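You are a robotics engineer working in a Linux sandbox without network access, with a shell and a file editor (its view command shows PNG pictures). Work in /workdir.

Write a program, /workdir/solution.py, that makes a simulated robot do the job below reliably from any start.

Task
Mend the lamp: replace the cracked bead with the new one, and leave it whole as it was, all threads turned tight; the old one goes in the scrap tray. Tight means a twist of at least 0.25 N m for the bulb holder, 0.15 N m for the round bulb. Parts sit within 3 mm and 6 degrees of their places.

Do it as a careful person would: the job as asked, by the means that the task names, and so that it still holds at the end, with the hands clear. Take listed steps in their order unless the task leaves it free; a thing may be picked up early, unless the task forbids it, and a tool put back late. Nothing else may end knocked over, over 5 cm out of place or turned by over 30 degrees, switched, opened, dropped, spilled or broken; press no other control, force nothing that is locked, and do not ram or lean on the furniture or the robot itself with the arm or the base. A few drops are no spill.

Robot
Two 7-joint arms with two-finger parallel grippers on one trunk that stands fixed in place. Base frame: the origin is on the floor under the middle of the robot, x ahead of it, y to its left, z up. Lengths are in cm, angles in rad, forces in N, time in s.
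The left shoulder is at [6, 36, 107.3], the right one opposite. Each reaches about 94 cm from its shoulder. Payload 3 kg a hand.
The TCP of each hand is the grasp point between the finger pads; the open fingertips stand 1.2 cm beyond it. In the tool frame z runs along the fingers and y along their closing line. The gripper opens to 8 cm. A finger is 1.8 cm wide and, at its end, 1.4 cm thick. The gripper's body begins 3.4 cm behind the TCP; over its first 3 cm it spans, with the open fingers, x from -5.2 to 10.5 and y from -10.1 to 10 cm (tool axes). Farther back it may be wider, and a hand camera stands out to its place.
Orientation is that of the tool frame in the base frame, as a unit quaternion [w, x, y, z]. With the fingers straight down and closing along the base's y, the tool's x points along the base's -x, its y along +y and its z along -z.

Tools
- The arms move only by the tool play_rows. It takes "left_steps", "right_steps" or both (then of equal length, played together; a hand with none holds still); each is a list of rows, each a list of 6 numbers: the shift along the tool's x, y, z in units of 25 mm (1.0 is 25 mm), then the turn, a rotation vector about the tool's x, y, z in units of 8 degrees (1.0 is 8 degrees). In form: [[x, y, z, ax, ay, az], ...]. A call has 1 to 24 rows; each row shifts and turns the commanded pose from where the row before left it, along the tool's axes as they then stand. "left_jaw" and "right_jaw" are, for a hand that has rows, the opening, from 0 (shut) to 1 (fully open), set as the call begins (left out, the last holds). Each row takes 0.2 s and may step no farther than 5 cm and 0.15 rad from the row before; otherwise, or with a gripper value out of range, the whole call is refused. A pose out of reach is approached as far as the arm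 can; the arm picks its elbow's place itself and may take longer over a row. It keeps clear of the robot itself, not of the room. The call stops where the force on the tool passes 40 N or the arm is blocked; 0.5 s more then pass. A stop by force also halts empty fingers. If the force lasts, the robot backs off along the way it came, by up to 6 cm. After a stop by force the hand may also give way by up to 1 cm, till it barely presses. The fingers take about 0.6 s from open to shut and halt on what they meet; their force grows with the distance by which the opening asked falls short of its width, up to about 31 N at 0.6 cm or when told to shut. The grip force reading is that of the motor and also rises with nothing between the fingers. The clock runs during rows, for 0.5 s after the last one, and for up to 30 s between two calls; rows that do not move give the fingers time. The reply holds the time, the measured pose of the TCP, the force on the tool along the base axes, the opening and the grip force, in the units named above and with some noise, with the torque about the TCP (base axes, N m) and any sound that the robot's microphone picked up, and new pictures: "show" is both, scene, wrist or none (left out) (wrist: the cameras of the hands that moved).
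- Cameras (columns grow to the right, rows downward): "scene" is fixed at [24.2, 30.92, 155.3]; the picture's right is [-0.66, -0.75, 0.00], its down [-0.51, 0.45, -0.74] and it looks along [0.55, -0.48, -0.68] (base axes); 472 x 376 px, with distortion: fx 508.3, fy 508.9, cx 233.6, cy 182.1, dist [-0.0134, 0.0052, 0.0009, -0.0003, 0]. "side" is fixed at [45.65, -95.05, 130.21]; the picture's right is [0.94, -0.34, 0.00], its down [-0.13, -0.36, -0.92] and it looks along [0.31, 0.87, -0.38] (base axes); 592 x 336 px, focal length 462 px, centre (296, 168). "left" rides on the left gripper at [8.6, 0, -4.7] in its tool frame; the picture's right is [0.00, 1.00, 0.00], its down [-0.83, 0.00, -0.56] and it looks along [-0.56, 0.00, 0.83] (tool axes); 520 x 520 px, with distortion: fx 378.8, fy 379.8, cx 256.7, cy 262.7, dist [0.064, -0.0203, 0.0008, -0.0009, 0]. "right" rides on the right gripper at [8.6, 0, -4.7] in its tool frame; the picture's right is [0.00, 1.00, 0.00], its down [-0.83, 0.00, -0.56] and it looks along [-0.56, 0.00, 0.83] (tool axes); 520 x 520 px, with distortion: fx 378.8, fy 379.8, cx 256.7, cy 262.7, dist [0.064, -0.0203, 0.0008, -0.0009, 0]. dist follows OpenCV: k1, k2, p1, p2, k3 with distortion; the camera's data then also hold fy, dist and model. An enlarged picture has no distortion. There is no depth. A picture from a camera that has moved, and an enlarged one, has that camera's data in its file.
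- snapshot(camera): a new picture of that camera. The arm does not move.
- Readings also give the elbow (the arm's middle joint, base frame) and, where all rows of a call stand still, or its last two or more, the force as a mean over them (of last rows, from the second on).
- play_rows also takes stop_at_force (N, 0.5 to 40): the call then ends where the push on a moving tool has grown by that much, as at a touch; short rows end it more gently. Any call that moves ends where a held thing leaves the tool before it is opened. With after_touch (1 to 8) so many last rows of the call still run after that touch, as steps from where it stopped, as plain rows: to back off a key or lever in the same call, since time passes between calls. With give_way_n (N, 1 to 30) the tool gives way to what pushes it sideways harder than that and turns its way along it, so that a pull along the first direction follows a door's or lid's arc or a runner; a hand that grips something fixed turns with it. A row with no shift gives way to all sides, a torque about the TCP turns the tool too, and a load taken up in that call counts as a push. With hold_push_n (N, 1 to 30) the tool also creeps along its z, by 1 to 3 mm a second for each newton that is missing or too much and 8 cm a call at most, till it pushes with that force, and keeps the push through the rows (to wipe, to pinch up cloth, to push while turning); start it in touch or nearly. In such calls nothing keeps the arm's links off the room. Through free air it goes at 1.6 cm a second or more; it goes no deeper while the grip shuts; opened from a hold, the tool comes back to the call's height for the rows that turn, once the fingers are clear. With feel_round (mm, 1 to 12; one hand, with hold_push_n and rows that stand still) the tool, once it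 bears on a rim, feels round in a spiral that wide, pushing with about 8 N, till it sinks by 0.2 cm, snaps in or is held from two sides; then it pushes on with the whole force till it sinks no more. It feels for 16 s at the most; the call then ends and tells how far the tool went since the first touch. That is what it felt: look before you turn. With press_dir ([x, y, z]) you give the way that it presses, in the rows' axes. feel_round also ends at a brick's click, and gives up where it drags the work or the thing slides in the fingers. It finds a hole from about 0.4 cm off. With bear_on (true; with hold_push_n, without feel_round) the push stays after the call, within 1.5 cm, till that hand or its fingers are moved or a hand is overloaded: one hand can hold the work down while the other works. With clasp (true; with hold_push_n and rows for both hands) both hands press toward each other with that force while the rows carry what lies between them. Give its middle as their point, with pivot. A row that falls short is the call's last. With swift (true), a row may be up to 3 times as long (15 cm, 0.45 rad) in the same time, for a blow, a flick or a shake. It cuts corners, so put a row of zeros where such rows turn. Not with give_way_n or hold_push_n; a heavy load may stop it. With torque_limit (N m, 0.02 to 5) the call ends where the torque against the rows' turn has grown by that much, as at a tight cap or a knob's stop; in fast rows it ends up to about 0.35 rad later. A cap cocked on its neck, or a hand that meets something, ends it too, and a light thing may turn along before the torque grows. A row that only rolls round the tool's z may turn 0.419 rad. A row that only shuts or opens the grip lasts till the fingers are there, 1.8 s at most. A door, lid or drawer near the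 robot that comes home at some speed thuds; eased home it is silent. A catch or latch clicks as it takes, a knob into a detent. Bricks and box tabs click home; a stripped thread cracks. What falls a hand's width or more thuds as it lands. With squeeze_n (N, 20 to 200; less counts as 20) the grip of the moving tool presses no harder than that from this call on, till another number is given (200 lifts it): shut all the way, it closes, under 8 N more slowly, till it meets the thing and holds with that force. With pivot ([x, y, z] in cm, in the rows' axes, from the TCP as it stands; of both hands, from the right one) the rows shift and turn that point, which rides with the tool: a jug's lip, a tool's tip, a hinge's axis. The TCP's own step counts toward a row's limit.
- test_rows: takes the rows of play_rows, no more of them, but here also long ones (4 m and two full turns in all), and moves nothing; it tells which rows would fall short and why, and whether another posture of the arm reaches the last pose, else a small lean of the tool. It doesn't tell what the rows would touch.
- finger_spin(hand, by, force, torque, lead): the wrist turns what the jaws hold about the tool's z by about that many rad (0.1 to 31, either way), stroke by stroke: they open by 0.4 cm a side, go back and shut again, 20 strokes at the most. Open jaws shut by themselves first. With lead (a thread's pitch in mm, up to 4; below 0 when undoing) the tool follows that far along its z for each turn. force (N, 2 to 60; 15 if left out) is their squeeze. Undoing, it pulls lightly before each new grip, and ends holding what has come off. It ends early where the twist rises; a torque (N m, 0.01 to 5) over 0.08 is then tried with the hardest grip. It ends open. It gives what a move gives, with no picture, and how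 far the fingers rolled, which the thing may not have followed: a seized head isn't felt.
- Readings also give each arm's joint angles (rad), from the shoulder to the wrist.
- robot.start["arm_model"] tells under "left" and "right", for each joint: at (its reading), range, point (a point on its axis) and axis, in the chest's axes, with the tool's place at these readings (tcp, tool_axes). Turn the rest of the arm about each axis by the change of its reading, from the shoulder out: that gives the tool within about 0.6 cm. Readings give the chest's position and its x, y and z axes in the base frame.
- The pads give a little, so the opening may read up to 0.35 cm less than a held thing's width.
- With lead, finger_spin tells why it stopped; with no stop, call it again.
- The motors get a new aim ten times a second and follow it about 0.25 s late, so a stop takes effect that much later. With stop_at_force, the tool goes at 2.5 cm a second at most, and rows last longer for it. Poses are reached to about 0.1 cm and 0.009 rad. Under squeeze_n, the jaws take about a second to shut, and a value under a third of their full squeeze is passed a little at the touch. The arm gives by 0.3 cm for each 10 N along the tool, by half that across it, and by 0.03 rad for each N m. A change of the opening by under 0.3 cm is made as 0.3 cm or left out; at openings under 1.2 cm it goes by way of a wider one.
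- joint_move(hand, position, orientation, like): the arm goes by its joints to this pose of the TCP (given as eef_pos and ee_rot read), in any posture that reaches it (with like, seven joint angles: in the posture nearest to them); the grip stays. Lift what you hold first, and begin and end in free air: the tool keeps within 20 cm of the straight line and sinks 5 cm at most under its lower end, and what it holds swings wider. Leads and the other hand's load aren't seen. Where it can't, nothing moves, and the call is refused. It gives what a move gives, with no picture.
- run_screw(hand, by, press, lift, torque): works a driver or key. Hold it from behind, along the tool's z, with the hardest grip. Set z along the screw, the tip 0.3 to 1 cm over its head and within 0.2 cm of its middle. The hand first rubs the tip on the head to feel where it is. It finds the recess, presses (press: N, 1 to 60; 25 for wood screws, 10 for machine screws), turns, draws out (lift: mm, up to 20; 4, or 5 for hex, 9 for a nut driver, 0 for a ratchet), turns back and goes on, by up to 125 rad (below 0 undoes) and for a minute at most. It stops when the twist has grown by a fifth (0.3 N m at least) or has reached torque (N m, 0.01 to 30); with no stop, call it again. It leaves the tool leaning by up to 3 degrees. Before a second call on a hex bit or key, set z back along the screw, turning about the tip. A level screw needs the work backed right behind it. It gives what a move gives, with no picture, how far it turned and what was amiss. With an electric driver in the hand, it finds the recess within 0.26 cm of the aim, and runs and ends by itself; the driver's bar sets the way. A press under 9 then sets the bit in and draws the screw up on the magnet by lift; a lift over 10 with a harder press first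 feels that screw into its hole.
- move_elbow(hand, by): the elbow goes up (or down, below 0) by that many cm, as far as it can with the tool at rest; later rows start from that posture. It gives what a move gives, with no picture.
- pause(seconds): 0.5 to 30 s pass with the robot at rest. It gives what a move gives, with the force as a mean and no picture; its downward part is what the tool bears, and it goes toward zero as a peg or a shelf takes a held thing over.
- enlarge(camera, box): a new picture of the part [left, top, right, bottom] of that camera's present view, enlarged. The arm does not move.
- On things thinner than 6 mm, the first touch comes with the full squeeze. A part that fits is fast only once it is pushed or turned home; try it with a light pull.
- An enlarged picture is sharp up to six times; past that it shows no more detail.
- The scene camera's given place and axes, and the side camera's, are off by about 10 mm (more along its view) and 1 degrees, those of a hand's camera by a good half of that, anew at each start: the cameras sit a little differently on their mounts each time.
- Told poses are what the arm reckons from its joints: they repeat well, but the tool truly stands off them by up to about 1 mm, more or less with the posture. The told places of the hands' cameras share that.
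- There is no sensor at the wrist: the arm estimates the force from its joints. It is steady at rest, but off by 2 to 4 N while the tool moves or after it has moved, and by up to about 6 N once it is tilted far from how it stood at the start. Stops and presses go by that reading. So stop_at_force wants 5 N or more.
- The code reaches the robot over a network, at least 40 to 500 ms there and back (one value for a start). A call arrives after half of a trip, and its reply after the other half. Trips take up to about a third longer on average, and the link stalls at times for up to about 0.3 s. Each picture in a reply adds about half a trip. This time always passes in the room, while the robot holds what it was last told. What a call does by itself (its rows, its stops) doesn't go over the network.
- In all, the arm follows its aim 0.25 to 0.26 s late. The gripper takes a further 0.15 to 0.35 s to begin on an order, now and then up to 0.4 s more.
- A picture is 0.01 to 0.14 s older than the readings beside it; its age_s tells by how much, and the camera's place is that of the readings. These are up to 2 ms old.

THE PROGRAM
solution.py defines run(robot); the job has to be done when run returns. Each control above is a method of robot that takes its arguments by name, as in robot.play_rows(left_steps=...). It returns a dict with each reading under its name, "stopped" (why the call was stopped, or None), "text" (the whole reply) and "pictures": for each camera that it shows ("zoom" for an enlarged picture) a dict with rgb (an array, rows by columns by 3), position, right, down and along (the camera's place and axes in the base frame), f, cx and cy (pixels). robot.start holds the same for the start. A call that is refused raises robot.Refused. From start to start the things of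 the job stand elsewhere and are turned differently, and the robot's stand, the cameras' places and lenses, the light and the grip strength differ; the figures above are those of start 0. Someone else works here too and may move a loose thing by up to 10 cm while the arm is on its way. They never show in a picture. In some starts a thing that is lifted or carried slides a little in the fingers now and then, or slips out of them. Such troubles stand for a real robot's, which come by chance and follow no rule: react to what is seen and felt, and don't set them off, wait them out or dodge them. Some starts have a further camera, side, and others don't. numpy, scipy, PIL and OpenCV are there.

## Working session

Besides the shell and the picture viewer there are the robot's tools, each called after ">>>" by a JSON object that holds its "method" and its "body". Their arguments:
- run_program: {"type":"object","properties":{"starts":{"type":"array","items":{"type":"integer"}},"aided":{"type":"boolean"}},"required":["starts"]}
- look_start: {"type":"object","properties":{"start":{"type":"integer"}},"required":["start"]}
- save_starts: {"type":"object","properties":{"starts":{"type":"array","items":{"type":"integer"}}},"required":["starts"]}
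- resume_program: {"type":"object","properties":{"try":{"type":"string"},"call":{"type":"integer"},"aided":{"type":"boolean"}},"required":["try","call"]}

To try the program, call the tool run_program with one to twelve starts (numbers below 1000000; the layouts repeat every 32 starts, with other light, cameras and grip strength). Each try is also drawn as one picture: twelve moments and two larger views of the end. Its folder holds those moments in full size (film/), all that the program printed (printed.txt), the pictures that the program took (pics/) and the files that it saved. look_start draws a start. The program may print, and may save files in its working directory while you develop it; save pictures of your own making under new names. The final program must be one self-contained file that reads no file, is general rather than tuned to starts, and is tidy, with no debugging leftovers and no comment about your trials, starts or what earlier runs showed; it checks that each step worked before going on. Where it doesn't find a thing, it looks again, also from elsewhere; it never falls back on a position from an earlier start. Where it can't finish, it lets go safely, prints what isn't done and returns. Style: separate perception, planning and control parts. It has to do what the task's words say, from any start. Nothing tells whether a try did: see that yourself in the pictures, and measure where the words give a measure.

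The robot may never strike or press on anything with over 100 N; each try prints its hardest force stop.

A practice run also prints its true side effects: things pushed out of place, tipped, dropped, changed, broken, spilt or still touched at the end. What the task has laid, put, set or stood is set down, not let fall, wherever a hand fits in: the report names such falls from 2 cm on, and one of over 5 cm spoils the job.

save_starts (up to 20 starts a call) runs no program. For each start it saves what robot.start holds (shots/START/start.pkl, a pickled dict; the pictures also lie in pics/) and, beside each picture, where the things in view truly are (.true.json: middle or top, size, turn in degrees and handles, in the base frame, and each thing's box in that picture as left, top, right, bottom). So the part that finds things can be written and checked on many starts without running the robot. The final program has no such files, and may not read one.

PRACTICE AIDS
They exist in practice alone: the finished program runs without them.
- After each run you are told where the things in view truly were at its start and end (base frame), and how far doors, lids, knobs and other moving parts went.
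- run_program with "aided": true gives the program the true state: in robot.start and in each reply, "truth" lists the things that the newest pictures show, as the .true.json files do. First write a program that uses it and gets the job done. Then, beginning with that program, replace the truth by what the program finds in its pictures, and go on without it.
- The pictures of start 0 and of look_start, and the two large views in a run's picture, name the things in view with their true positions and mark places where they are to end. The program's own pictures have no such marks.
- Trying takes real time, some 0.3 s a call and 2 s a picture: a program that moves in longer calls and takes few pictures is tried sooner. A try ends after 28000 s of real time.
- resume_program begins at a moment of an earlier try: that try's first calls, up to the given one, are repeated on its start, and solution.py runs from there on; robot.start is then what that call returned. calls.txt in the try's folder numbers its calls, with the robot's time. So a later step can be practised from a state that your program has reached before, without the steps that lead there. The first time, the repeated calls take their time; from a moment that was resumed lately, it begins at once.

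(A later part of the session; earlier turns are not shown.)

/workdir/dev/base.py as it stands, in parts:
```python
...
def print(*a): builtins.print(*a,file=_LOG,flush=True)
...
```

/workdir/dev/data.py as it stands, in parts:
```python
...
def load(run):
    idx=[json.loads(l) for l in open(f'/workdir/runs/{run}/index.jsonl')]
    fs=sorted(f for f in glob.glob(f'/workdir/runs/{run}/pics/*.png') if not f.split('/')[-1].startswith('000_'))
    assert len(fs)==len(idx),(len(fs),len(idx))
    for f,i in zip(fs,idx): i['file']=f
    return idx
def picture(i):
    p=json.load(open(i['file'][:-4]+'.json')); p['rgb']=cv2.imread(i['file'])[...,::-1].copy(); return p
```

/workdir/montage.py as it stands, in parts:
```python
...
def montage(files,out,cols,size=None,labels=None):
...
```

```bash
cd /workdir && cat src/30_control.py src/40_job.py
```

```text
# ======================================================================================
# Control
# ======================================================================================

MAX_ROWS = 24


class Arm:
    """One arm: its readings, the pose it was last told, and its basic moves."""

    def __init__(self, robot, side):
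        self.robot, self.side = robot, side
        self.model = Kinematics(robot.start, side)
        self.read(robot.start)
        self.aim = self.pose.copy()
        self.held = None

    def heading(self, point):
        way = np.asarray(point)[..., :2] - self.model.shoulder[:2]
        return np.arctan2(way[..., 1], way[..., 0])

    def read(self, reply):
        def reading(name):
            return np.array(reply[f'{self.side}_{name}'], float)

        self.joints, self.width = reading('joint angles'), float(reading('width'))
        self.force = reading('mean force' if f'{self.side}_mean force' in reply else 'wrist_force')
        self.twist = reading('moment')[2]
        position, axes = reading('eef_pos'), Rotation.from_quat(np.roll(reading('ee_rot'), -1)).as_matrix()
        self.pose = pose_of(position, axes, self.heading(position) + self.model.outward * self.joints[6])

    def play(self, poses, opening=None, **options):
        """Go through the poses, one to a row. Returns why the call was stopped, if it was."""
        rows, last = [], self.aim
        for pose in poses:
            axes = axes_of(last)
            turn = Rotation.from_matrix(axes.T @ axes_of(pose)).as_rotvec()
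            rows.append(np.round(np.r_[axes.T @ (pose - last)[:3] / 2.5, turn / np.radians(8)], 6).tolist())
            last = pose
        if opening is not None:
            options[f'{self.side}_jaw'] = float(np.clip(opening / 8, 0, 1))
        reply = self.robot.play_rows(**{f'{self.side}_steps': rows}, **options)
        self.read(reply)
        self.aim = np.array(self.pose if reply['stopped'] else last)
        if self.held and self.width < self.held.width - 0.9:
            raise Slipped(f'the {self.held.name} slipped out of the fingers')
        return reply['stopped']

    def move(self, *corners, opening=None):
        """Through free air, easing in and out at each corner."""
        calls, last = [[]], self.aim
        for corner in corners:
            change = corner - last
            rows = max(np.linalg.norm(change[:3]) / 2.8, (np.hypot(*change[3:5]) + abs(change[5])) / 0.09)
            pieces = int(rows // (MAX_ROWS - 1)) + 1
            share = np.arange(1, int(rows / pieces) + 2) / (int(rows / pieces) + 1)
            for piece in range(pieces):
                if len(calls[-1]) + len(share) > MAX_ROWS:
                    calls.append([])
                calls[-1] += list(last + np.outer(piece + share ** 2 * (3 - 2 * share), change) / pieces)
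            last = corner
        for poses in calls:
            stopped = self.play(poses, opening)
            if stopped:
                raise Trouble(f'the {self.side} arm was stopped on its way: {stopped}')
        if np.linalg.norm((self.pose - self.aim)[:3]) > 0.25:
            self.aim = self.pose.copy()

    def settle(self, goal, within=0.1):
        """Move to the goal and take out what error is left."""
        self.move(goal)
        for _ in range(2):
            error = (goal - self.pose)[:3]
            if np.linalg.norm(error) > within:
                self.play([shifted(self.aim, error)] * 2)

    def feel_toward(self, goal, step, force=6.0):
        """Go straight to the goal in short steps. True if something was met before it."""
        count = int(np.linalg.norm((goal - self.aim)[:3]) / step) + 1
        poses = list(np.linspace(self.aim, goal, count + 1)[1:])
        for first in range(0, count, MAX_ROWS):
            if self.play(poses[first:first + MAX_ROWS], stop_at_force=force):
                return True
        return False

    def nudge(self, by):
        self.play([shifted(self.aim, by)] * 3)

    def set_opening(self, opening):
        self.play([self.aim], opening)

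    def roll(self, angle, rise=0.0, **options):
        """Spin about the fingers' axis, anticlockwise seen from above."""
        goal = self.aim + [0, 0, rise, 0, 0, angle]
        return self.play(np.linspace(self.aim, goal, int(abs(angle) / 0.38) + 2)[1:], **options)

    def press(self, force, unloaded):
        """Bear down with this force, and with none sideways."""
        for _ in range(8):
            load = self.force - unloaded
            if abs(load[2] - force) < 0.1 * force + 1.6:
                return
            self.nudge([load[0] / 120, load[1] / 120, np.clip((load[2] - force) / 22, -0.4, 0.4)])


STROKE = np.radians(190)
TIGHT = 0.48                # N m on the holder: about twice what is asked, for the reading is rough


class Job:
    """The steps of the repair."""

    def __init__(self, robot):
        self.right, self.left = Arm(robot, 'right'), Arm(robot, 'left')
        self.scene = Scene()
        self.eyes = Eyes(robot, self.scene)
        self.planner = Planner(self.scene)
        self.thread = 0.0       # how far the holder turned and was still on its thread
        self.carried = None     # the held part's underside, in the tool frame

    # ---- moving about

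    def rest(self, arm):
        """Draw the hand up and back, off the table."""
        x, y, z = arm.model.shoulder
        home = np.array([x + 30, 1.25 * y, z + 6, 0, 0, 0])
        height = max(arm.pose[2], self.planner.travel_height(arm.held) if self.scene.places else 0)
        arm.move(at_height(arm.aim, height), at_height(home, height), home)

    def travel(self, arm, goal, opening=None):
        """To just short of the goal."""
        arm.move(*self.planner.route(arm.aim, goal, arm.held), opening=opening)

    def choose(self, arm, point, beyond, opening, without, may_lean=False):
        """The best pose that has the point so far beyond the TCP, and its margin."""
        planner = self.planner
        found = planner.best(arm, planner.upright(arm, point + UP * beyond), opening, arm.held, without)
        if may_lean and found[1] < 0.8 * AMPLE:
            leaning = planner.best(arm, planner.leaning(arm, point, beyond), opening, arm.held, without)
            found = max(found, leaning, key=lambda f: f[1])
        return found

    # ---- taking

    def plan_grip(self, arm, part):
        place = self.scene.place(part)
        if part in self.scene.stack:
            return self.choose(arm, place, part.grip, part.width + 1.6, (part, BASE))
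        middle = place + UP * part.height / 2
        return self.choose(arm, middle, part.grip - part.height / 2, part.width + 1.4, (part,), part is NEW_BEAD)

    def reach_for(self, arm, part):
        """Bring the open fingers round the part."""
        for _ in range(4):
            planned = self.scene.place(part)
            goal, margin = self.plan_grip(arm, part)
            if margin < LEAST:
                raise Trouble(f'there is no room to take the {part.name}')
            self.travel(arm, goal, opening=part.width + 1.6)
            self.eyes.locate(arm, BASE if part in self.scene.stack else part)
            error = self.scene.place(part) - planned
            if np.linalg.norm(error) > 1.0:
                continue
            goal = shifted(goal, error)
            arm.move(backed_off(goal, APPROACH))
            if not arm.feel_toward(goal, 0.45, 8):
                arm.settle(goal)
                return
            arm.move(backed_off(goal, APPROACH))
        raise Trouble(f'the fingers did not get round the {part.name}')

    def shut_on(self, arm, part):
        arm.set_opening(0)
        if abs(arm.width + 0.2 - part.width) > 0.45:
            raise Trouble(f'the fingers missed the {part.name}')

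    def take(self, arm, part):
        scene = self.scene
        self.reach_for(arm, part)
        self.carried = axes_of(arm.pose).T @ (scene.place(part) - arm.pose[:3])
        if part is TOP and part in scene.stack:
            self.unscrew(arm)
        else:
            self.shut_on(arm, part)
        arm.held = part
        if part in scene.stack:
            scene.stack.remove(part)
            if arm.feel_toward(at_height(arm.aim, scene.lamp_top() + part.grip + 1.0), 0.4, 8):
                raise Trouble(f'the {part.name} sticks on the rod')
        else:
            del scene.places[part]
            arm.move(shifted(arm.aim, 1.5 * UP))
        self.check_hold(arm)

    def check_hold(self, arm):
        self.carried = self.eyes.in_hand(arm, arm.held, self.carried)

    # ---- putting

    def tcp_for(self, pose, place):
        """The pose, moved so that the held part's underside is at the place."""
        pose = np.array(pose)
        pose[..., :3] = place - axes_of(pose) @ self.carried
        return pose

    def lower(self, arm, goal):
        """Lower the held part till it bears, at about the goal."""
        if arm.pose[2] > goal[2] + 1.0:
            arm.feel_toward(shifted(goal, 0.8 * UP), 0.4, 8)
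        for _ in range(3):
            touched = arm.feel_toward(shifted(goal, -0.9 * UP), 0.1, 5)
            if not touched or arm.pose[2] < goal[2] + 0.3:
                break
        return arm.pose[2] - goal[2]

    def let_go(self, arm):
        part, arm.held = arm.held, None
        arm.set_opening(part.width + 1.4)
        arm.move(backed_off(arm.aim, APPROACH))

    def set_aside(self, arm, users):
        """Stand the held part on a free spot that the given arms reach."""
        part, planner = arm.held, self.planner
        choices = []
        for spot in planner.free_spots(part, users)[:40:4]:
            turn = planner.spins(arm, spot, 0.2) - arm.aim[5]
            lean = Rotation.from_rotvec(np.outer(turn, UP)).apply([*arm.aim[3:5], 0])
            poses = np.c_[np.zeros((len(turn), 3)), lean[:, :2], arm.aim[5] + turn]
            choices.append((*planner.best(arm, self.tcp_for(poses, spot), part.width + 1.4, part), spot))
            if choices[-1][1] > 0.8 * AMPLE:
                break
        goal, margin, spot = max(choices, key=lambda c: c[1], default=(None, 0, None))
        if margin < LEAST:
            raise Trouble(f'there is no room to set the {part.name} down')
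        self.travel(arm, goal)
        self.check_hold(arm)
        if self.lower(arm, self.tcp_for(goal, spot)) > 0.6:
            raise Trouble(f'something lies where the {part.name} was to stand')
        self.scene.places[part] = spot
        self.let_go(arm)
        self.eyes.locate(arm, part)

    def plan_discard(self, arm):
        """A pose that has the cracked bead on the tray's floor, a little toward the arm."""
        tray = self.scene.places[TRAY]
        toward = unit((arm.model.shoulder - tray) * [1, 1, 0])
        far = np.linalg.norm((tray - arm.model.shoulder)[:2]) > 82
        middle = tray + far * 1.0 * toward + UP * (TRAY_FLOOR + OLD_BEAD.radius)
        return self.choose(arm, middle, OLD_BEAD.grip - OLD_BEAD.height / 2, OLD_BEAD.width + 1.0, (TRAY, OLD_BEAD), True)

    def discard(self, arm):
        for _ in range(4):
            planned = self.scene.places[TRAY]
            goal, margin = self.plan_discard(arm)
            if margin < LEAST:
                raise Trouble('the scrap tray is out of reach')
            self.travel(arm, goal)
            self.check_hold(arm)
            self.eyes.locate(arm, TRAY)
            error = self.scene.places[TRAY] - planned
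            if np.linalg.norm(error) < 1.0:
                break
        goal = shifted(goal, error)
        arm.move(backed_off(goal, APPROACH), shifted(goal, 2.5 * UP))
        self.lower(arm, shifted(goal, -0.3 * UP))
        self.let_go(arm)

    def put_on_rod(self, arm):
        scene, part = self.scene, arm.held
        goal, margin = self.choose(arm, scene.seat(), part.grip, part.width + 1.4, (BASE,))
        if margin < LEAST:
            raise Trouble('there is no room over the lamp')
        arm.move(*self.planner.route(arm.aim, shifted(goal, 5 * UP), part)[:2])
        self.eyes.locate(arm, BASE)
        self.check_hold(arm)
        tip = scene.places[BASE] + UP * BASE.height
        arm.settle(self.tcp_for(goal, tip + 0.8 * UP))
        if part is TOP:
            arm.feel_toward(self.tcp_for(arm.aim, scene.seat()), 0.1, 5)
        elif arm.feel_toward(shifted(arm.aim, -1.8 * UP), 0.1, 5):
            arm.play([arm.aim] * 3, hold_push_n=6, feel_round=5)
            if arm.pose[2] > self.tcp_for(goal, tip)[2] - 0.5:
                raise Trouble(f'the {part.name} did not find the rod')
        if part is TOP:
            self.screw_on(arm)
        elif self.lower(arm, at_height(arm.aim, self.tcp_for(goal, scene.seat())[2])) > 0.6:
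            raise Trouble(f'the {part.name} did not go down to its seat')
        scene.stack.append(part)
        self.let_go(arm)

    # ---- the thread

    def regrip(self, arm, spin, height):
        """Open, turn the hand to this spin and take the bulb again."""
        arm.held = None
        arm.set_opening(TOP.width + 1.2)
        arm.roll(spin - arm.aim[5])
        goal = np.array([*self.scene.places[BASE][:2], height, 0, 0, spin])
        arm.settle(goal)
        unloaded = arm.force
        self.shut_on(arm, TOP)
        return unloaded

    def on_thread(self, arm, unloaded):
        """Pull lightly: does the top stay down?"""
        arm.press(0, unloaded)
        before = arm.pose[2]
        for _ in range(3):
            if not arm.feel_toward(at_height(arm.aim, before + 1.0), 0.08, 5.5):
                return arm.force[2] - unloaded[2] < -8
            if arm.pose[2] < before + 0.25:
                break
        return True

    def unscrew(self, arm):
        start = arm.heading(arm.pose) - 0.85
        height = self.scene.seat(TOP)[2] + TOP.grip
        self.thread = 0.0
        for _ in range(16):
            unloaded = self.regrip(arm, start, height + self.thread * PITCH / (2 * np.pi))
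            arm.press(6, unloaded)
            arm.roll(STROKE, STROKE * PITCH / (2 * np.pi))
            if not self.on_thread(arm, unloaded):
                return
            arm.press(0, unloaded)
            self.thread += STROKE
        raise Trouble('the bulb holder does not come off')

    def screw_on(self, arm):
        start = arm.heading(arm.pose) - 0.85 + STROKE
        height, turned = arm.pose[2], 0.0
        while turned < self.thread - 0.5:
            unloaded = self.regrip(arm, start, height - turned * PITCH / (2 * np.pi))
            arm.press(6, unloaded)
            angle = min(STROKE, self.thread - 0.4 - turned)
            arm.roll(-angle, -angle * PITCH / (2 * np.pi))
            turned += angle
            arm.nudge(UP * (arm.pose[2] - arm.aim[2]))
        for _ in range(5):
            unloaded = self.regrip(arm, start, height - turned * PITCH / (2 * np.pi))
            arm.press(22, unloaded)
            twists = [arm.twist]
            for _ in range(16):
                arm.roll(np.radians(-12))
                turned += np.radians(12)
                twists.append(arm.twist)
                if twists[-1] - np.median(twists[:max(1, len(twists) - 3)][-5:]) > TIGHT:
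                    arm.nudge(UP * (arm.pose[2] - arm.aim[2]))
                    arm.held = TOP
                    return
            arm.nudge(UP * (arm.pose[2] - arm.aim[2]))
        raise Trouble('the bulb holder does not get tight')

    # ---- the whole job

    def run(self):
        right, left, scene = self.right, self.left, self.scene
        self.rest(left)
        self.eyes.survey(right)
        scene.stack = [OLD_BEAD, RING, COLLAR, TOP]
        for part in (TOP, COLLAR, RING):
            self.take(right, part)
            self.set_aside(right, [right])
        self.take(right, OLD_BEAD)
        margin = self.plan_discard(right)[1]
        if margin > 0.6 * AMPLE or margin >= self.plan_discard(left)[1]:
            self.discard(right)
        else:
            self.set_aside(right, [right, left])
            self.rest(right)
            self.take(left, OLD_BEAD)
            self.discard(left)
            self.rest(left)
        goal, margin = self.plan_grip(right, NEW_BEAD)
        if margin < 0.6 * AMPLE and margin < self.plan_grip(left, NEW_BEAD)[1]:
            self.rest(right)
            self.take(left, NEW_BEAD)
            self.set_aside(left, [right, left])
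            self.rest(left)
        elif np.hypot(*goal[3:5]) > 0.01:
            self.take(right, NEW_BEAD)
            self.set_aside(right, [right])
        for part in (NEW_BEAD, RING, COLLAR, TOP):
            self.take(right, part)
            self.put_on_rod(right)
        self.rest(right)


def run(robot):
    job = Job(robot)
    try:
        job.run()
    except (Trouble, Slipped) as trouble:
        print('Not done:', trouble)
```

```bash
cd /workdir && cat dev/aid_eyes.py dev/hooks.py dev/build.sh dev/data.py
```

```text
TRUE_NAME={NEW_BEAD:'new bead',OLD_BEAD:'cracked bead',RING:'brass ring',COLLAR:'black collar',TOP:'bulb holder',BASE:'orange bead',TRAY:'scrap'}
class FakeClutter:
    def __init__(s,st): s.st=st
    def distance(s,P):
        x,y,z=np.moveaxis(P,-1,0); st=s.st
        d=np.hypot(np.maximum(st[0]+11.5-x,0),np.maximum(z-101,0))
        d=np.minimum(d,np.hypot(np.maximum(np.hypot(x-st[0],y-st[1])-2.2,0),np.maximum(z-77,0)))
        return np.minimum(d,np.hypot(np.hypot(np.maximum(st[0]-4-x,0),np.maximum(y-(st[1]-13),0)),np.maximum(z-84,0)))
class Eyes:
    def __init__(s,robot,scene): s.robot,s.scene=robot,scene
    def snap(s,arm,label):
        DEV.label=label; return s.robot.snapshot(camera=arm.side)
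    def true(s,part):
        t=DEV.truth.get(TRUE_NAME[part])
        if part is TRAY: return np.array([*t['top'][:2],74.])
        if part is BASE: return np.array([*t['centre'][:2],74.])
        return np.array(t['centre'])-UP*t['size'][2]/2
    def survey(s,arm):
        sc=s.scene; sc.table=74
        arm.move(np.array([52,-24,118,0,0,0.])); s.snap(arm,'overview')
        L=s.true(BASE)
        arm.move(np.array([L[0]-14,L[1]-2,112,0,0,0.])); s.snap(arm,'overview')
        h=arm.heading(L)
        for dx,dy,z,lx,ly,sp in [(-3,0,106,0,0,0),(0,0,100,0,0,-1.2),(0,0,101,0,0,0.4),(0,0,100,0,0,1.7),(0,0,102,0,0,3.0),(-4,-3,103,0,-.4,3.0),(-5,0,100,0,-0.45,0)]:
            arm.move(np.array([L[0]+dx,L[1]+dy,z,lx,ly,h+sp])); s.snap(arm,'calib')
        st=np.array(DEV.truth['bulb stand']['centre']); sc.front,sc.left=st[0]-28,st[1]+35; sc.clutter=FakeClutter(st)
        for p in(BASE,NEW_BEAD,TRAY): sc.places[p]=s.true(p)
    def locate(s,arm,part):
        s.snap(arm,'locate '+part.name); s.scene.places[part]=s.true(part)
    def in_hand(s,arm,part,expected):
        s.snap(arm,'held '+part.name)
        t=DEV.truth[TRUE_NAME[part]]
        now=axes_of(arm.pose).T@(s.true(part)-arm.pose[:3])
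        log('   IN HAND',part.name,now,'expected',expected,'tilt',t['tilt'])
        return now if np.linalg.norm(now-expected)>0.25 else expected
import builtins as _b, json as _json, functools as _ft, traceback as _tb, time as _time
np.set_printoptions(precision=2,suppress=True,linewidth=200)
_LOG=open('log.txt','w'); _IDX=open('index.jsonl','w')
def log(*a): _b.print(*a,file=_LOG,flush=True)
class DEV:
    truth={}; label=''; n=0; t=0; last={}; moved={}
def _fmt(a):
    if isinstance(a,Part): return a.name
    if isinstance(a,Arm): return a.side
    if isinstance(a,np.ndarray): return str(a) if a.size<10 else f'<{a.shape}>'
    if isinstance(a,(float,np.floating)): return '%.2f'%a
    if isinstance(a,(list,tuple)): return '('+', '.join(_fmt(x) for x in a[:8])+')'
    return str(a)[:60]
def _truth(o):
    rings=[t for t in o.get('truth',[]) if t['name']=='brass ring' and not(abs(t['centre'][2]-80.1)<0.15 and 'orange bead' in DEV.truth and np.hypot(*(np.array(t['centre'])-DEV.truth['orange bead']['centre'])[:2])<1)]
    for t in o.get('truth',[]):
        if t['name']=='brass ring' and (t not in rings or 'orange bead' not in DEV.truth): continue
        old=DEV.truth.get(t['name']); DEV.truth[t['name']]=t
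        c=lambda t:np.array(t.get('centre',t.get('top')))
        if old and np.linalg.norm(c(t)-c(old))>1 and 'right_eef_pos' in DEV.last and min(np.linalg.norm(c(t)-DEV.last[h+'_eef_pos']) for h in('left','right'))>6 and t['name'] in('new bead','scrap','orange bead'): log('   MOVED',t['name'],c(old),'->',c(t),t.get('tilt'))
class Spy:
    def __init__(s,r): s.r=r; s.start=r.start; s.Refused=r.Refused; _truth(r.start); _truth(r.start); DEV.last=r.start
    def __getattr__(s,name):
        f=getattr(s.r,name)
        def g(**k):
            o=f(**k); DEV.n+=1
            if 'right_eef_pos' in o: DEV.last=o
            _truth(o)
            if 'right_eef_pos' in o:
                DEV.last=o; DEV.t=o['time']; h='left' if 'left_steps' in k or k.get('hand')=='left' else 'right'
                ex=[l for l in o['text'].split('\n') if not l.startswith(('left','right','chest','time'))]
                now={t['name']:t for t in o.get('truth',[])}
                hb=''
                if 'bulb holder' in now and 'marble lamp foot' in now and now['bulb holder']['centre'][2]<89 and now['bulb holder']['centre'][2]>87 and 92<o['right_eef_pos'][2]<94.5:
                    hb=' foot %d hold %d z%.1f'%(now['marble lamp foot']['yaw'],(now['bulb holder']['yaw']-now['marble lamp foot']['yaw']+180)%360-180,now['bulb holder']['foot_top_z'][0])
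                log(f"      [{DEV.n}] {DEV.t:.1f} {h[0]} n{len(k.get(h+'_steps',[]))}",' '.join(f'{a}={_fmt(b)}' for a,b in k.items() if 'steps' not in a),np.array(o[h+'_eef_pos']),'F',np.array(o.get(h+'_mean force',o[h+'_wrist_force'])).round(1),'M',o[h+'_moment'][2],'w',o[h+'_width'],'q4 %.2f q7 %.2f'%(o[h+'_joint angles'][3],o[h+'_joint angles'][6])+hb,*(e[:110] for e in ex))
            for cam,p in (o.get('pictures') or {}).items():
                _IDX.write(_json.dumps(dict(n=DEV.n,label=DEV.label,cam=cam,truth=DEV.truth,read={a:b for a,b in DEV.last.items() if a.startswith(('left','right'))}))+'\n'); _IDX.flush()
            return o
        return g
def _trace(cls,*names):
    for n in names:
        if not hasattr(cls,n): continue
        def wrap(f,n=n):
            @_ft.wraps(f)
            def g(self,*a,**k):
                log(f'> {n}',*map(_fmt,a)); t=_time.process_time()
                try: r=f(self,*a,**k)
                except Exception as e: log(f'! {n}',type(e).__name__,e); raise
                if r is not None: log(f'< {n}',_fmt(r),'cpu %.1f'%(_time.process_time()-t))
                return r
            return g
        setattr(cls,n,wrap(getattr(cls,n)))
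_trace(Job,*[n for n in vars(Job) if not n.startswith('_') and n not in('tcp_for','run','check_hold') and callable(vars(Job)[n]) and not isinstance(vars(Job)[n],staticmethod)])
_run=run
def run(robot):
    spy=Spy(robot)
    try:
        _run(spy); DEV.label='end'; spy.snapshot(camera='right'); spy.snapshot(camera='scene')
        for n in TRUE_NAME.values():
            t=DEV.truth.get(n)
            if t: log('END',n,t.get('centre',t.get('top')),'tilt',t.get('tilt'))
    except Exception: log(_tb.format_exc()); _b.print(_tb.format_exc()[-600:])
#!/bin/bash
cd /workdir
case $1 in
 aid) cat src/00_head.py src/20_planning.py src/30_control.py dev/aid_eyes.py src/40_job.py dev/hooks.py > solution.py;;
 dev) cat src/00_head.py src/10_perception.py src/20_planning.py src/30_control.py src/40_job.py dev/hooks.py dev/hooks2.py $2 > solution.py;;
 final) cat src/00_head.py src/10_perception.py src/20_planning.py src/30_control.py src/40_job.py > solution.py;;
esac
python -c "import ast;ast.parse(open('solution.py').read())" && wc -l solution.py
import json,glob,cv2,numpy as np
def load(run):
    idx=[json.loads(l) for l in open(f'/workdir/runs/{run}/index.jsonl')]
    fs=sorted(f for f in glob.glob(f'/workdir/runs/{run}/pics/*.png') if not f.split('/')[-1].startswith('000_'))
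    assert len(fs)==len(idx),(len(fs),len(idx))
    for f,i in zip(fs,idx): i['file']=f
    return idx
def picture(i):
    p=json.load(open(i['file'][:-4]+'.json')); p['rgb']=cv2.imread(i['file'])[...,::-1].copy(); return p
```

```bash
cd /workdir && cat montage.py; python - <<'E'
import sys; sys.path.insert(0,'dev')
from data import *
d=load('020_start4')
for k,i in enumerate(d): print(k,i['n'],i['label'],i['cam'],i['file'].split('/')[-1])
import pprint
for n,t in d[5]['truth'].items(): print(n,{a:b for a,b in t.items() if a not in('name','box')})
print({k:v for k,v in picture(d[0]).items() if k!='rgb'})
E
```

```text
import sys,cv2,numpy as np
def montage(files,out,cols,size=None,labels=None):
    ims=[cv2.imread(f) if isinstance(f,str) else f for f in files]
    if size: ims=[cv2.resize(i,size,interpolation=cv2.INTER_AREA) for i in ims]
    h=max(i.shape[0] for i in ims);w=max(i.shape[1] for i in ims)
    rows=(len(ims)+cols-1)//cols
    M=np.zeros((rows*h,cols*w,3),np.uint8)
    for k,i in enumerate(ims):
        r,c=divmod(k,cols);M[r*h:r*h+i.shape[0],c*w:c*w+i.shape[1]]=i
        if labels: cv2.putText(M,str(labels[k]),(c*w+4,r*h+18),0,0.55,(0,255,255),2)
    cv2.imwrite(out,M)
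0 3 overview right 004_right.png
1 5 overview right 006_right.png
2 7 calib right 008_right.png
3 9 calib right 011_right.png
4 11 calib right 013_right.png
5 13 calib right 016_right.png
6 15 calib right 019_right.png
7 17 calib right 021_right.png
8 20 calib right 025_right.png
9 22 locate lamp base right 028_right.png
10 99 held lamp top right 124_right.png
11 102 held lamp top right 128_right.png
12 107 locate lamp top right 133_right.png
13 109 locate lamp base right 136_right.png
14 115 held collar right 142_right.png
15 117 held collar right 145_right.png
16 122 locate collar right 150_right.png
17 124 locate lamp base right 153_right.png
18 130 held ring right 159_right.png
19 132 held ring right 162_right.png
20 137 locate ring right 167_right.png
21 139 locate lamp base right 170_right.png
22 145 held cracked bead right 176_right.png
23 147 held cracked bead right 179_right.png
24 148 locate scrap tray right 180_right.png
25 155 locate new bead right 188_right.png
26 162 held new bead right 195_right.png
27 164 held new bead right 198_right.png
28 169 locate new bead right 203_right.png
29 173 locate new bead right 208_right.png
30 179 held new bead right 214_right.png
31 182 locate lamp base right 218_right.png
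32 183 held new bead right 219_right.png
33 192 locate ring right 229_right.png
34 198 held ring right 235_right.png
35 200 locate lamp base right 237_right.png
36 201 held ring right 238_right.png
37 209 locate collar right 247_right.png
38 216 held collar right 255_right.png
39 218 locate lamp base right 257_right.png
40 219 held collar right 258_right.png
41 227 locate lamp top right 267_right.png
42 233 held lamp top right 273_right.png
43 235 locate lamp base right 275_right.png
44 236 held lamp top right 276_right.png
45 334 end right 380_right.png
46 335 end scene 381_scene.png
marble lamp foot {'centre': [64.1, -18.6, 80.5], 'size': [12.0, 12.4, 13.1], 'yaw': -104.0, 'tilt': 0, 'foot_top_z': [74.0, 87.1]}
orange bead {'centre': [63.9, -18.5, 77.9], 'size': [4.6, 4.6, 3.4], 'yaw': -104.0, 'tilt': 0, 'foot_top_z': [76.2, 79.6]}
brass ring {'centre': [63.9, -18.5, 84.5], 'size': [2.8, 2.7, 1.0], 'yaw': -104.0, 'tilt': 0, 'foot_top_z': [84.0, 85.0]}
new bead {'centre': [83.8, -25.6, 75.7], 'size': [4.6, 4.6, 3.4], 'yaw': 141.0, 'tilt': 0, 'foot_top_z': [74.0, 77.4]}
black collar {'centre': [63.9, -18.5, 85.6], 'size': [2.4, 2.3, 1.2], 'yaw': -104.0, 'tilt': 0, 'foot_top_z': [85.0, 86.2]}
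green enamel shade {'centre': [63.9, -18.5, 89.1], 'size': [9.2, 9.0, 2.4], 'yaw': -104.0, 'tilt': 0, 'foot_top_z': [87.9, 90.3]}
bulb holder {'centre': [63.9, -18.5, 87.9], 'size': [3.8, 3.8, 3.4], 'yaw': -104.0, 'tilt': 0, 'foot_top_z': [86.2, 89.6]}
round bulb {'centre': [63.9, -18.5, 91.5], 'size': [4.5, 4.5, 6.9], 'yaw': -104.0, 'tilt': 0, 'foot_top_z': [88.1, 95.0]}
cracked bead {'centre': [63.9, -18.5, 82.3], 'size': [4.6, 4.6, 3.4], 'yaw': -104.0, 'tilt': 0, 'foot_top_z': [80.6, 84.0]}
scrap {'top': [81.5, -14.3, 74.4], 'size': [8.9, 7.9], 'yaw': 76.0}
drying tea towel {'centre': [72.0, 34.1, 95.2], 'corners': [[72.9, 45.7, 104.6], [71.0, 46.1, 102.6], [71.1, 23.0, 90.2], [73.4, 21.6, 88.9]], 'top_z': 106.1, 'own_corners': [[73.3, 21.8, 85.4], [73.2, 44.2, 85.2], [71.4, 45.7, 84.1], [71.3, 23.3, 83.9]], 'lies_open': 0.05}
scrap tray {'centre': [81.5, -14.3, 75.1], 'size': [9.5, 8.5, 2.2], 'yaw': 76.0, 'tilt': 0, 'foot_top_z': [74.0, 76.2]}
bulb stand {'centre': [80.0, -33.0, 75.0], 'size': [4.4, 4.4, 2.0], 'yaw': -90.0, 'tilt': 0, 'foot_top_z': [74.0, 76.0]}
lamp leaflet {'centre': [101.1, -25.8, 87.3], 'size': [42.0, 19.3, 26.5], 'yaw': -87.0, 'tilt': 0, 'foot_top_z': [74.0, 100.5]}
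{'position': [43.48, -24.12, 122.72], 'right': [-0.0017, 1.0, -0.0008], 'down': [0.8275, 0.0019, 0.5615], 'along': [0.5615, 0.0003, -0.8275], 'f': 378.8, 'cx': 256.7, 'cy': 262.7, 'fy': 379.8, 'dist': [0.064, -0.0203, 0.0008, -0.0009, 0], 'model': 'radial', 'age_s': 0.049}
```

```bash
cd /workdir && python - <<'E'
import sys; sys.path.insert(0,'dev')
from data import *
from montage import montage
d=load('020_start4')
ks=[0,1,2,3,5,8,9,10,12]
montage([d[k]['file'] for k in ks],'view/m.png',3,labels=[f"{k} {d[k]['label']}" for k in ks])
ks=[13,14,16,17,18,21,22,24,25]
montage([d[k]['file'] for k in ks],'view/m2.png',3,labels=[f"{k} {d[k]['label']}" for k in ks])
E
```

```text
(no output)
```

View /workdir/view/m.png

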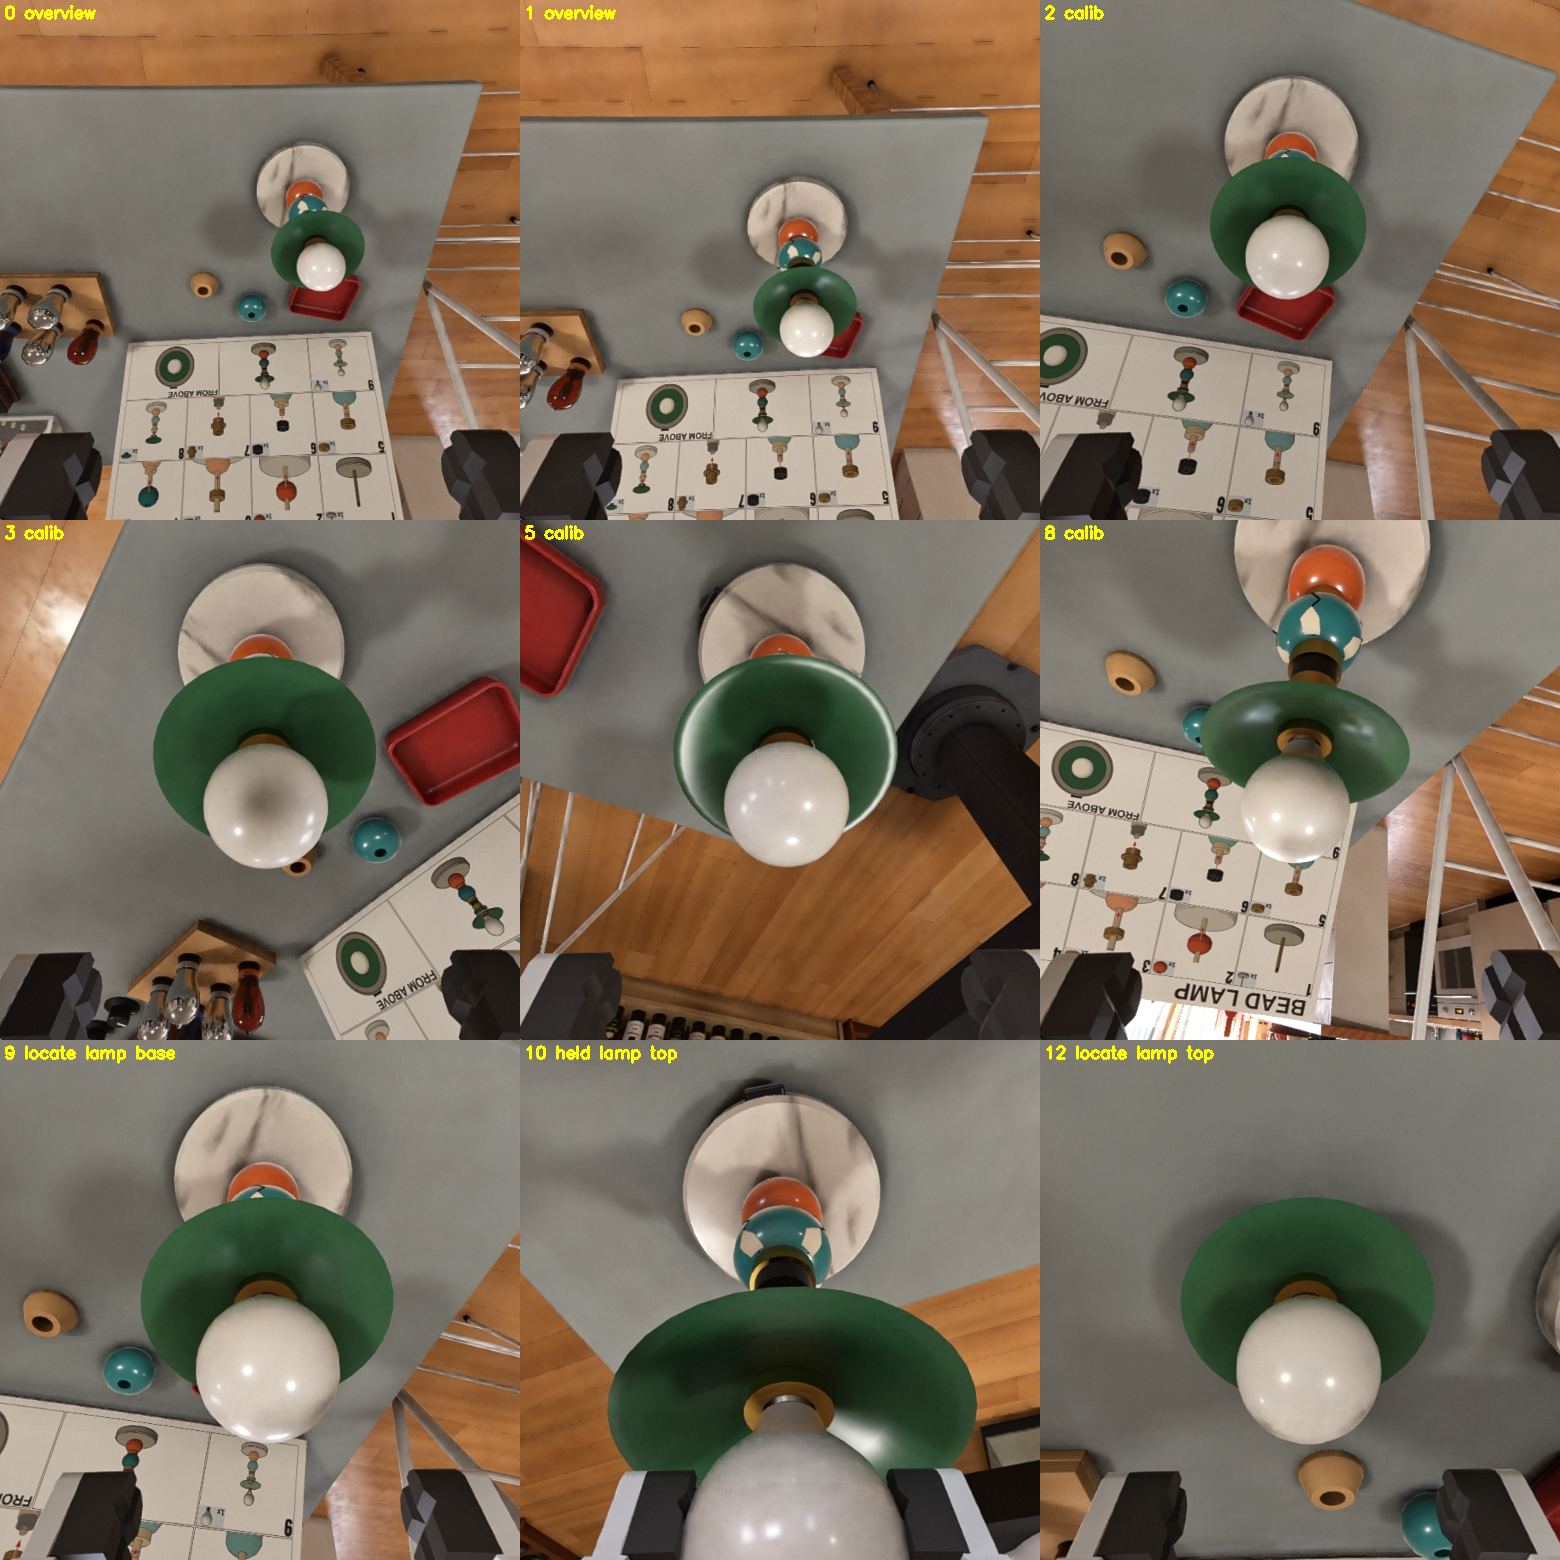

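View /workdir/view/m2.png

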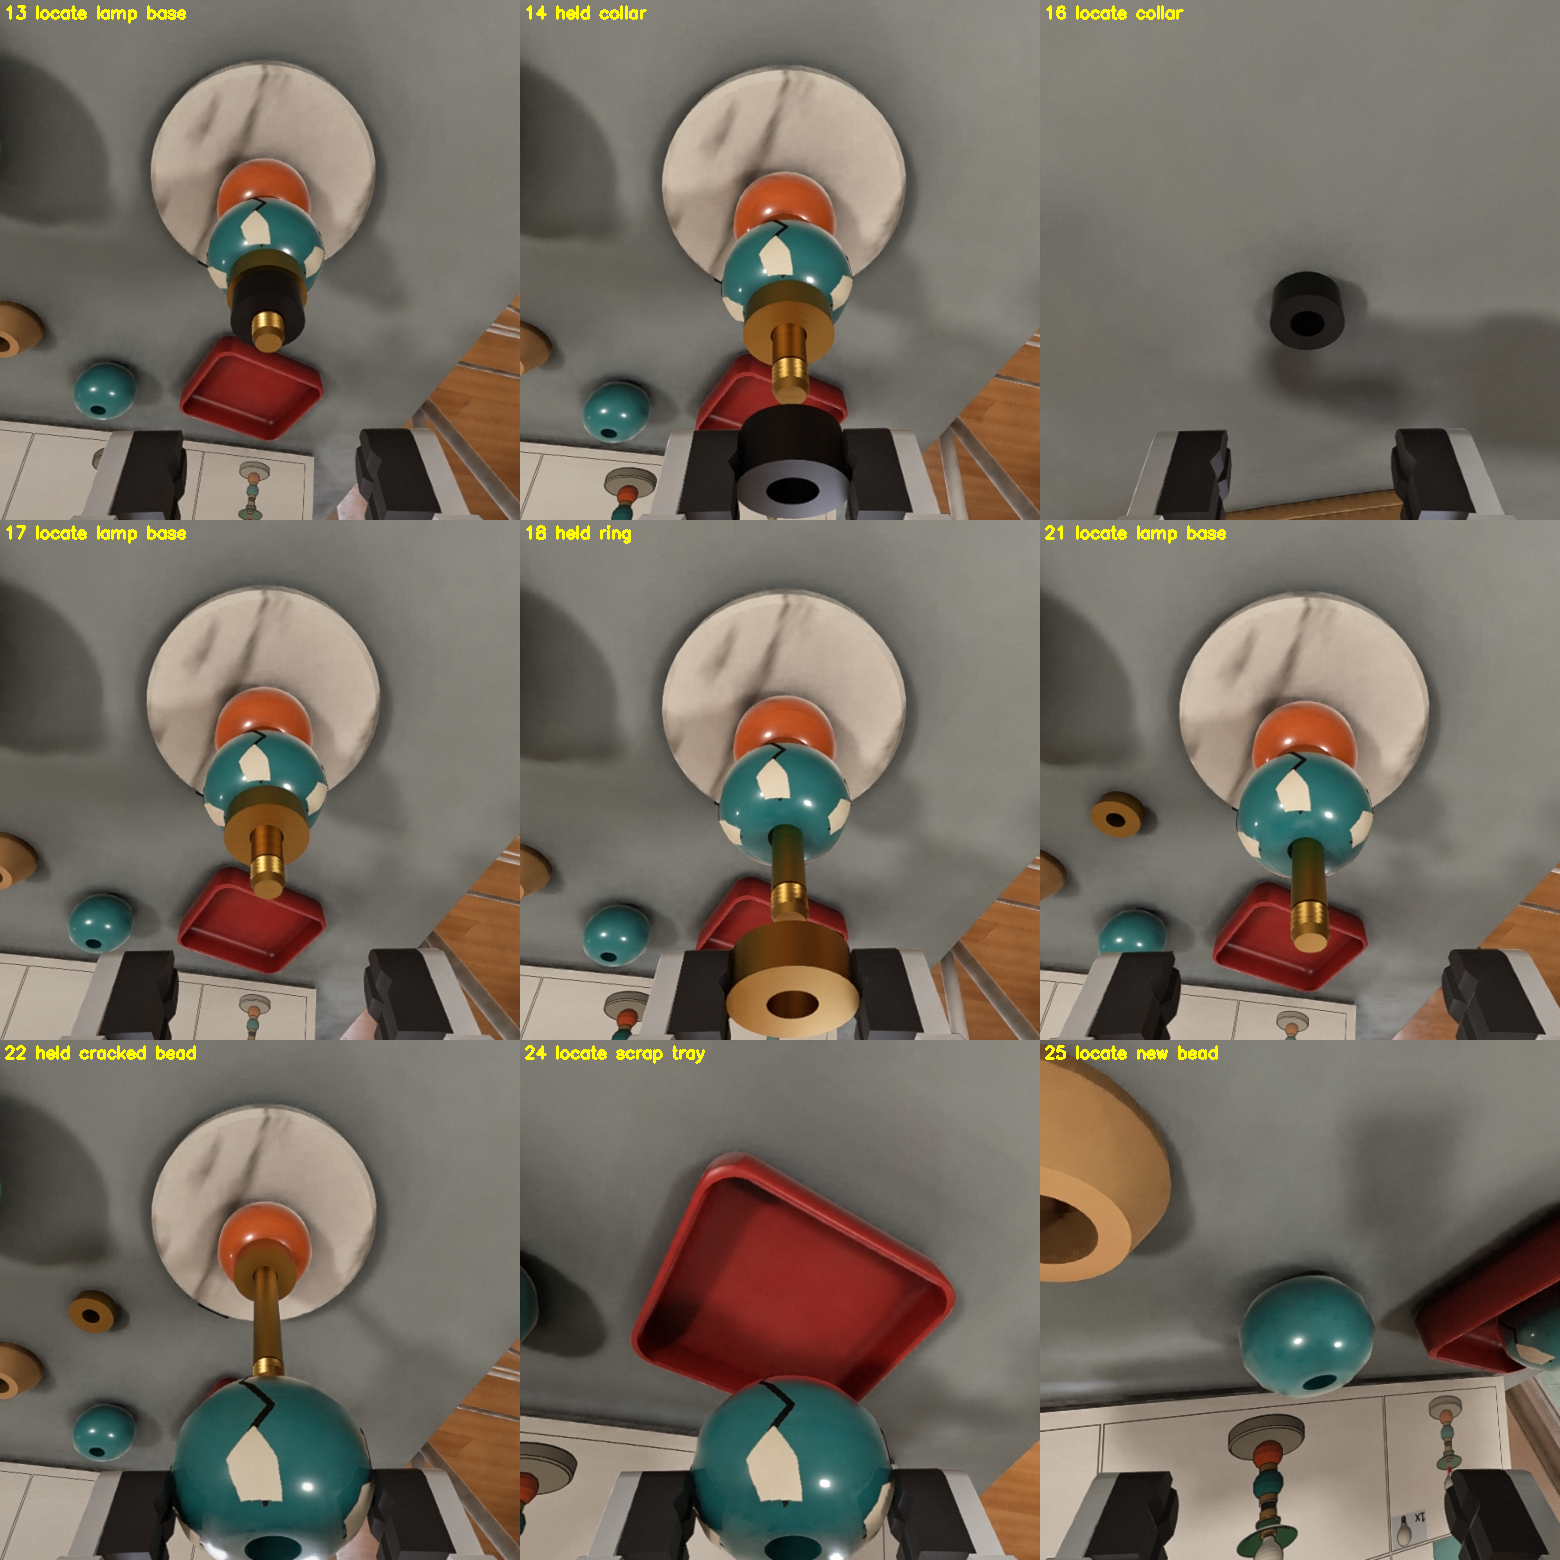

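```bash
cd /workdir && python - <<'E'
import sys; sys.path.insert(0,'dev')
from data import *
from montage import montage
fs=[];ls=[]
for s in range(1,13):
    d=load(f'020_start{s}'); fs.append(d[0]['file']); ls.append(s)
montage(fs,'view/m.png',4,size=(400,400),labels=ls)
E
cat dev/study.py | head -60; cat dev/layouts.py
```

```text
import numpy as np,sys
sys.path.insert(0,'dev')
from layouts import things,xy
from scipy.spatial.transform import Rotation as Rot
np.set_printoptions(precision=1,suppress=True)
DOWN=np.diag([-1.,1,-1])
def attitude(heading,tilt,roll):
    a=np.radians(np.stack(np.broadcast_arrays(heading,-np.asarray(tilt),-np.asarray(roll)),-1))
    return Rot.from_euler('ZYZ',a).as_matrix()@DOWN
HAND=np.array([(0,y,-5.6,2.2) for y in range(-8,9,2)]+[(0,y,-9.4,3.2) for y in(-7,-3.5,0,3.5,7)]+[(-3.4,0,-6.5,1.8),(9,0,-5.5,2.1),(6,0,-8,1.4),(0,0,-13,4.4),(0,0,-16.5,4.6),(0,0,-20.7,4.8),(0,0,-24.5,4.4)])
def unit(v): return v/np.linalg.norm(v,axis=-1,keepdims=True)
def body(hand,p,R):
    side=1 if hand=='left' else -1
    S=np.array([6,36*side,107.3]); z=R[...,2]; A=p-20.7*z
    n=unit(S-A-np.sum((S-A)*z,-1,keepdims=True)*z); W=A+8.8*n
    d=np.linalg.norm(W-S,axis=-1); u=unit(S-W)
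    a6=np.cross(z,n)   # left of the forearm
    inner=-side*a6
    up=np.cross(u,a6); up*=np.sign(np.sum(up*-z,-1,keepdims=True))
    ang=np.arccos(np.clip((39.28**2+d**2-32.66**2)/(2*39.28*d),-1,1))+0.212
    back=np.cos(ang)[...,None]*u+np.sin(ang)[...,None]*up
    C=[p+R@h[:3] for h in HAND]; r=list(HAND[:,3])
    C.append(p+R@np.array([0,6*side,-12.8])); r.append(3.2)
    for c,rr in [((W+A)/2,5.5),(W,5.5),(W+5*inner,5.5)]+[(W+k*back+8.5*inner,4.6) for k in(0,6,12,18)]+[(W+k*back,6) for k in(22,28,34,40)]:
        C.append(c); r.append(rr)
    roll=np.arctan2(np.sum(np.cross(n,R[...,0])*z,-1),np.sum(n*R[...,0],-1))
    q7=-side*roll; q7=np.where(q7>2.3,q7-2*np.pi,q7)
    return np.stack(C,-2),np.array(r),d,q7
def clear(C,r,cyl,st,card):
    out={'table':C[...,2]-74-r}
    out['cyl']=np.min([np.hypot(np.maximum(np.hypot(C[...,0]-x,C[...,1]-y)-rr,0),np.maximum(C[...,2]-top,0))-r for x,y,rr,top in cyl],0)
    pole=(st[0]-16+(128-C[...,2])*0.33-0.7-C[...,0])*0.95
    out['rack']=np.hypot(np.maximum(pole,0),np.maximum(st[1]+37-C[...,1],0))-r
    out['card']=np.hypot(np.maximum(card-C[...,0],0),np.maximum(C[...,2]-101,0))-r
    return {k:v.min(-1) for k,v in out.items()}
ST={0:(85,-28),6:(85,-28),11:(80,-23),17:(85,-28),21:(85,-28)}
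if __name__=='__main__':
  for s in range(32):
    t=things(s)
    st=ST.get(s) or tuple(np.round(xy(t['drying tea towel'])+[16,-68]))
    if s==3: st=(90,-33)
    L=xy(t['round bulb']);B=xy(t['new bead']);Tr=xy(t['scrap'])
    for what,P in(('bead',B),('tray',Tr)):
        cyl=[(*L,6.2,76.2),(*L,2.3,84 if what=='bead' else 80),(*L,.5,87.1),(*st,2.2,76),(st[0]+4,st[1]-18,9,83.5),(*Tr,5.5,76.2)]+([(*B,2.3,77.4)] if what=='tray' else [])
        res=[]
        for hand in('right','left'):
            S=np.array([6,36 if hand=='left' else -36]); h0=np.degrees(np.arctan2(*(P-S)[::-1]))
            H,Ti,Ro=[g.ravel() for g in np.meshgrid(h0+np.arange(-45,46,7.5),np.arange(0,61,5),np.arange(0,360,15.))]
            R=attitude(H,Ti,Ro)
            c=np.r_[P,75.7] if what=='bead' else np.r_[P-1.2*unit(P-S),76.7]
            p=c-(1.2 if what=='bead' else 1.55)*R[...,2]
            C,r,d,q7=body(hand,p,R); cl=clear(C,r,cyl,st,st[0]+10.5)
            m=np.min([cl['table']+1,cl['cyl'],cl['rack'],cl['card']+1],0)
            ok=(q7>-3.45)&(q7<1.9)
            sc=np.where(ok,np.minimum(np.minimum(m,2.5),np.minimum((71.94-d)*1.5,2.5))-Ti*0.002,-99); i=sc.argmax()
            res.append(f"{hand[0]} sc{sc[i]:.1f} dh{H[i]-h0:.0f} t{Ti[i]} r{Ro[i]:.0f} slack{71.94-d[i]:.1f} "+(' '.join(f'{k}{v[i]:.1f}' for k,v in cl.items() if v[i]<2.5)) if sc[i]>-1 else hand[0]+' no')
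        if 'r sc2.5' not in res[0]: print(s,what,' | '.join(res))
import json,glob,numpy as np
def things(s):
    th={}
    for f in glob.glob(f'/workdir/shots/{s}/pics/*.true.json'):
        for t in json.load(open(f))['things']: th.setdefault(t['name'],t)
    return th
def xy(t): return np.array(t.get('centre',t.get('top')))[:2]
if __name__=='__main__':
  names=set()
  for s in range(32):
    t=things(s); names|=set(t)
    d=lambda n,y:np.hypot(xy(t[n])[0]-6,xy(t[n])[1]-y)
    g=lambda n: '(%.0f,%.0f)'%tuple(xy(t[n])) if n in t else '-'
    print(s,'stand',g('bulb stand'),'lamp',g('round bulb'),'R%.0f L%.0f'%(d('round bulb',-36),d('round bulb',36)),'bead',g('new bead'),'R%.0f L%.0f'%(d('new bead',-36),d('new bead',36)),'tray',g('scrap'),'R%.0f L%.0f'%(d('scrap',-36),d('scrap',36)),'towel',g('drying tea towel'),'card',g('lamp leaflet'))
  print(names)
```

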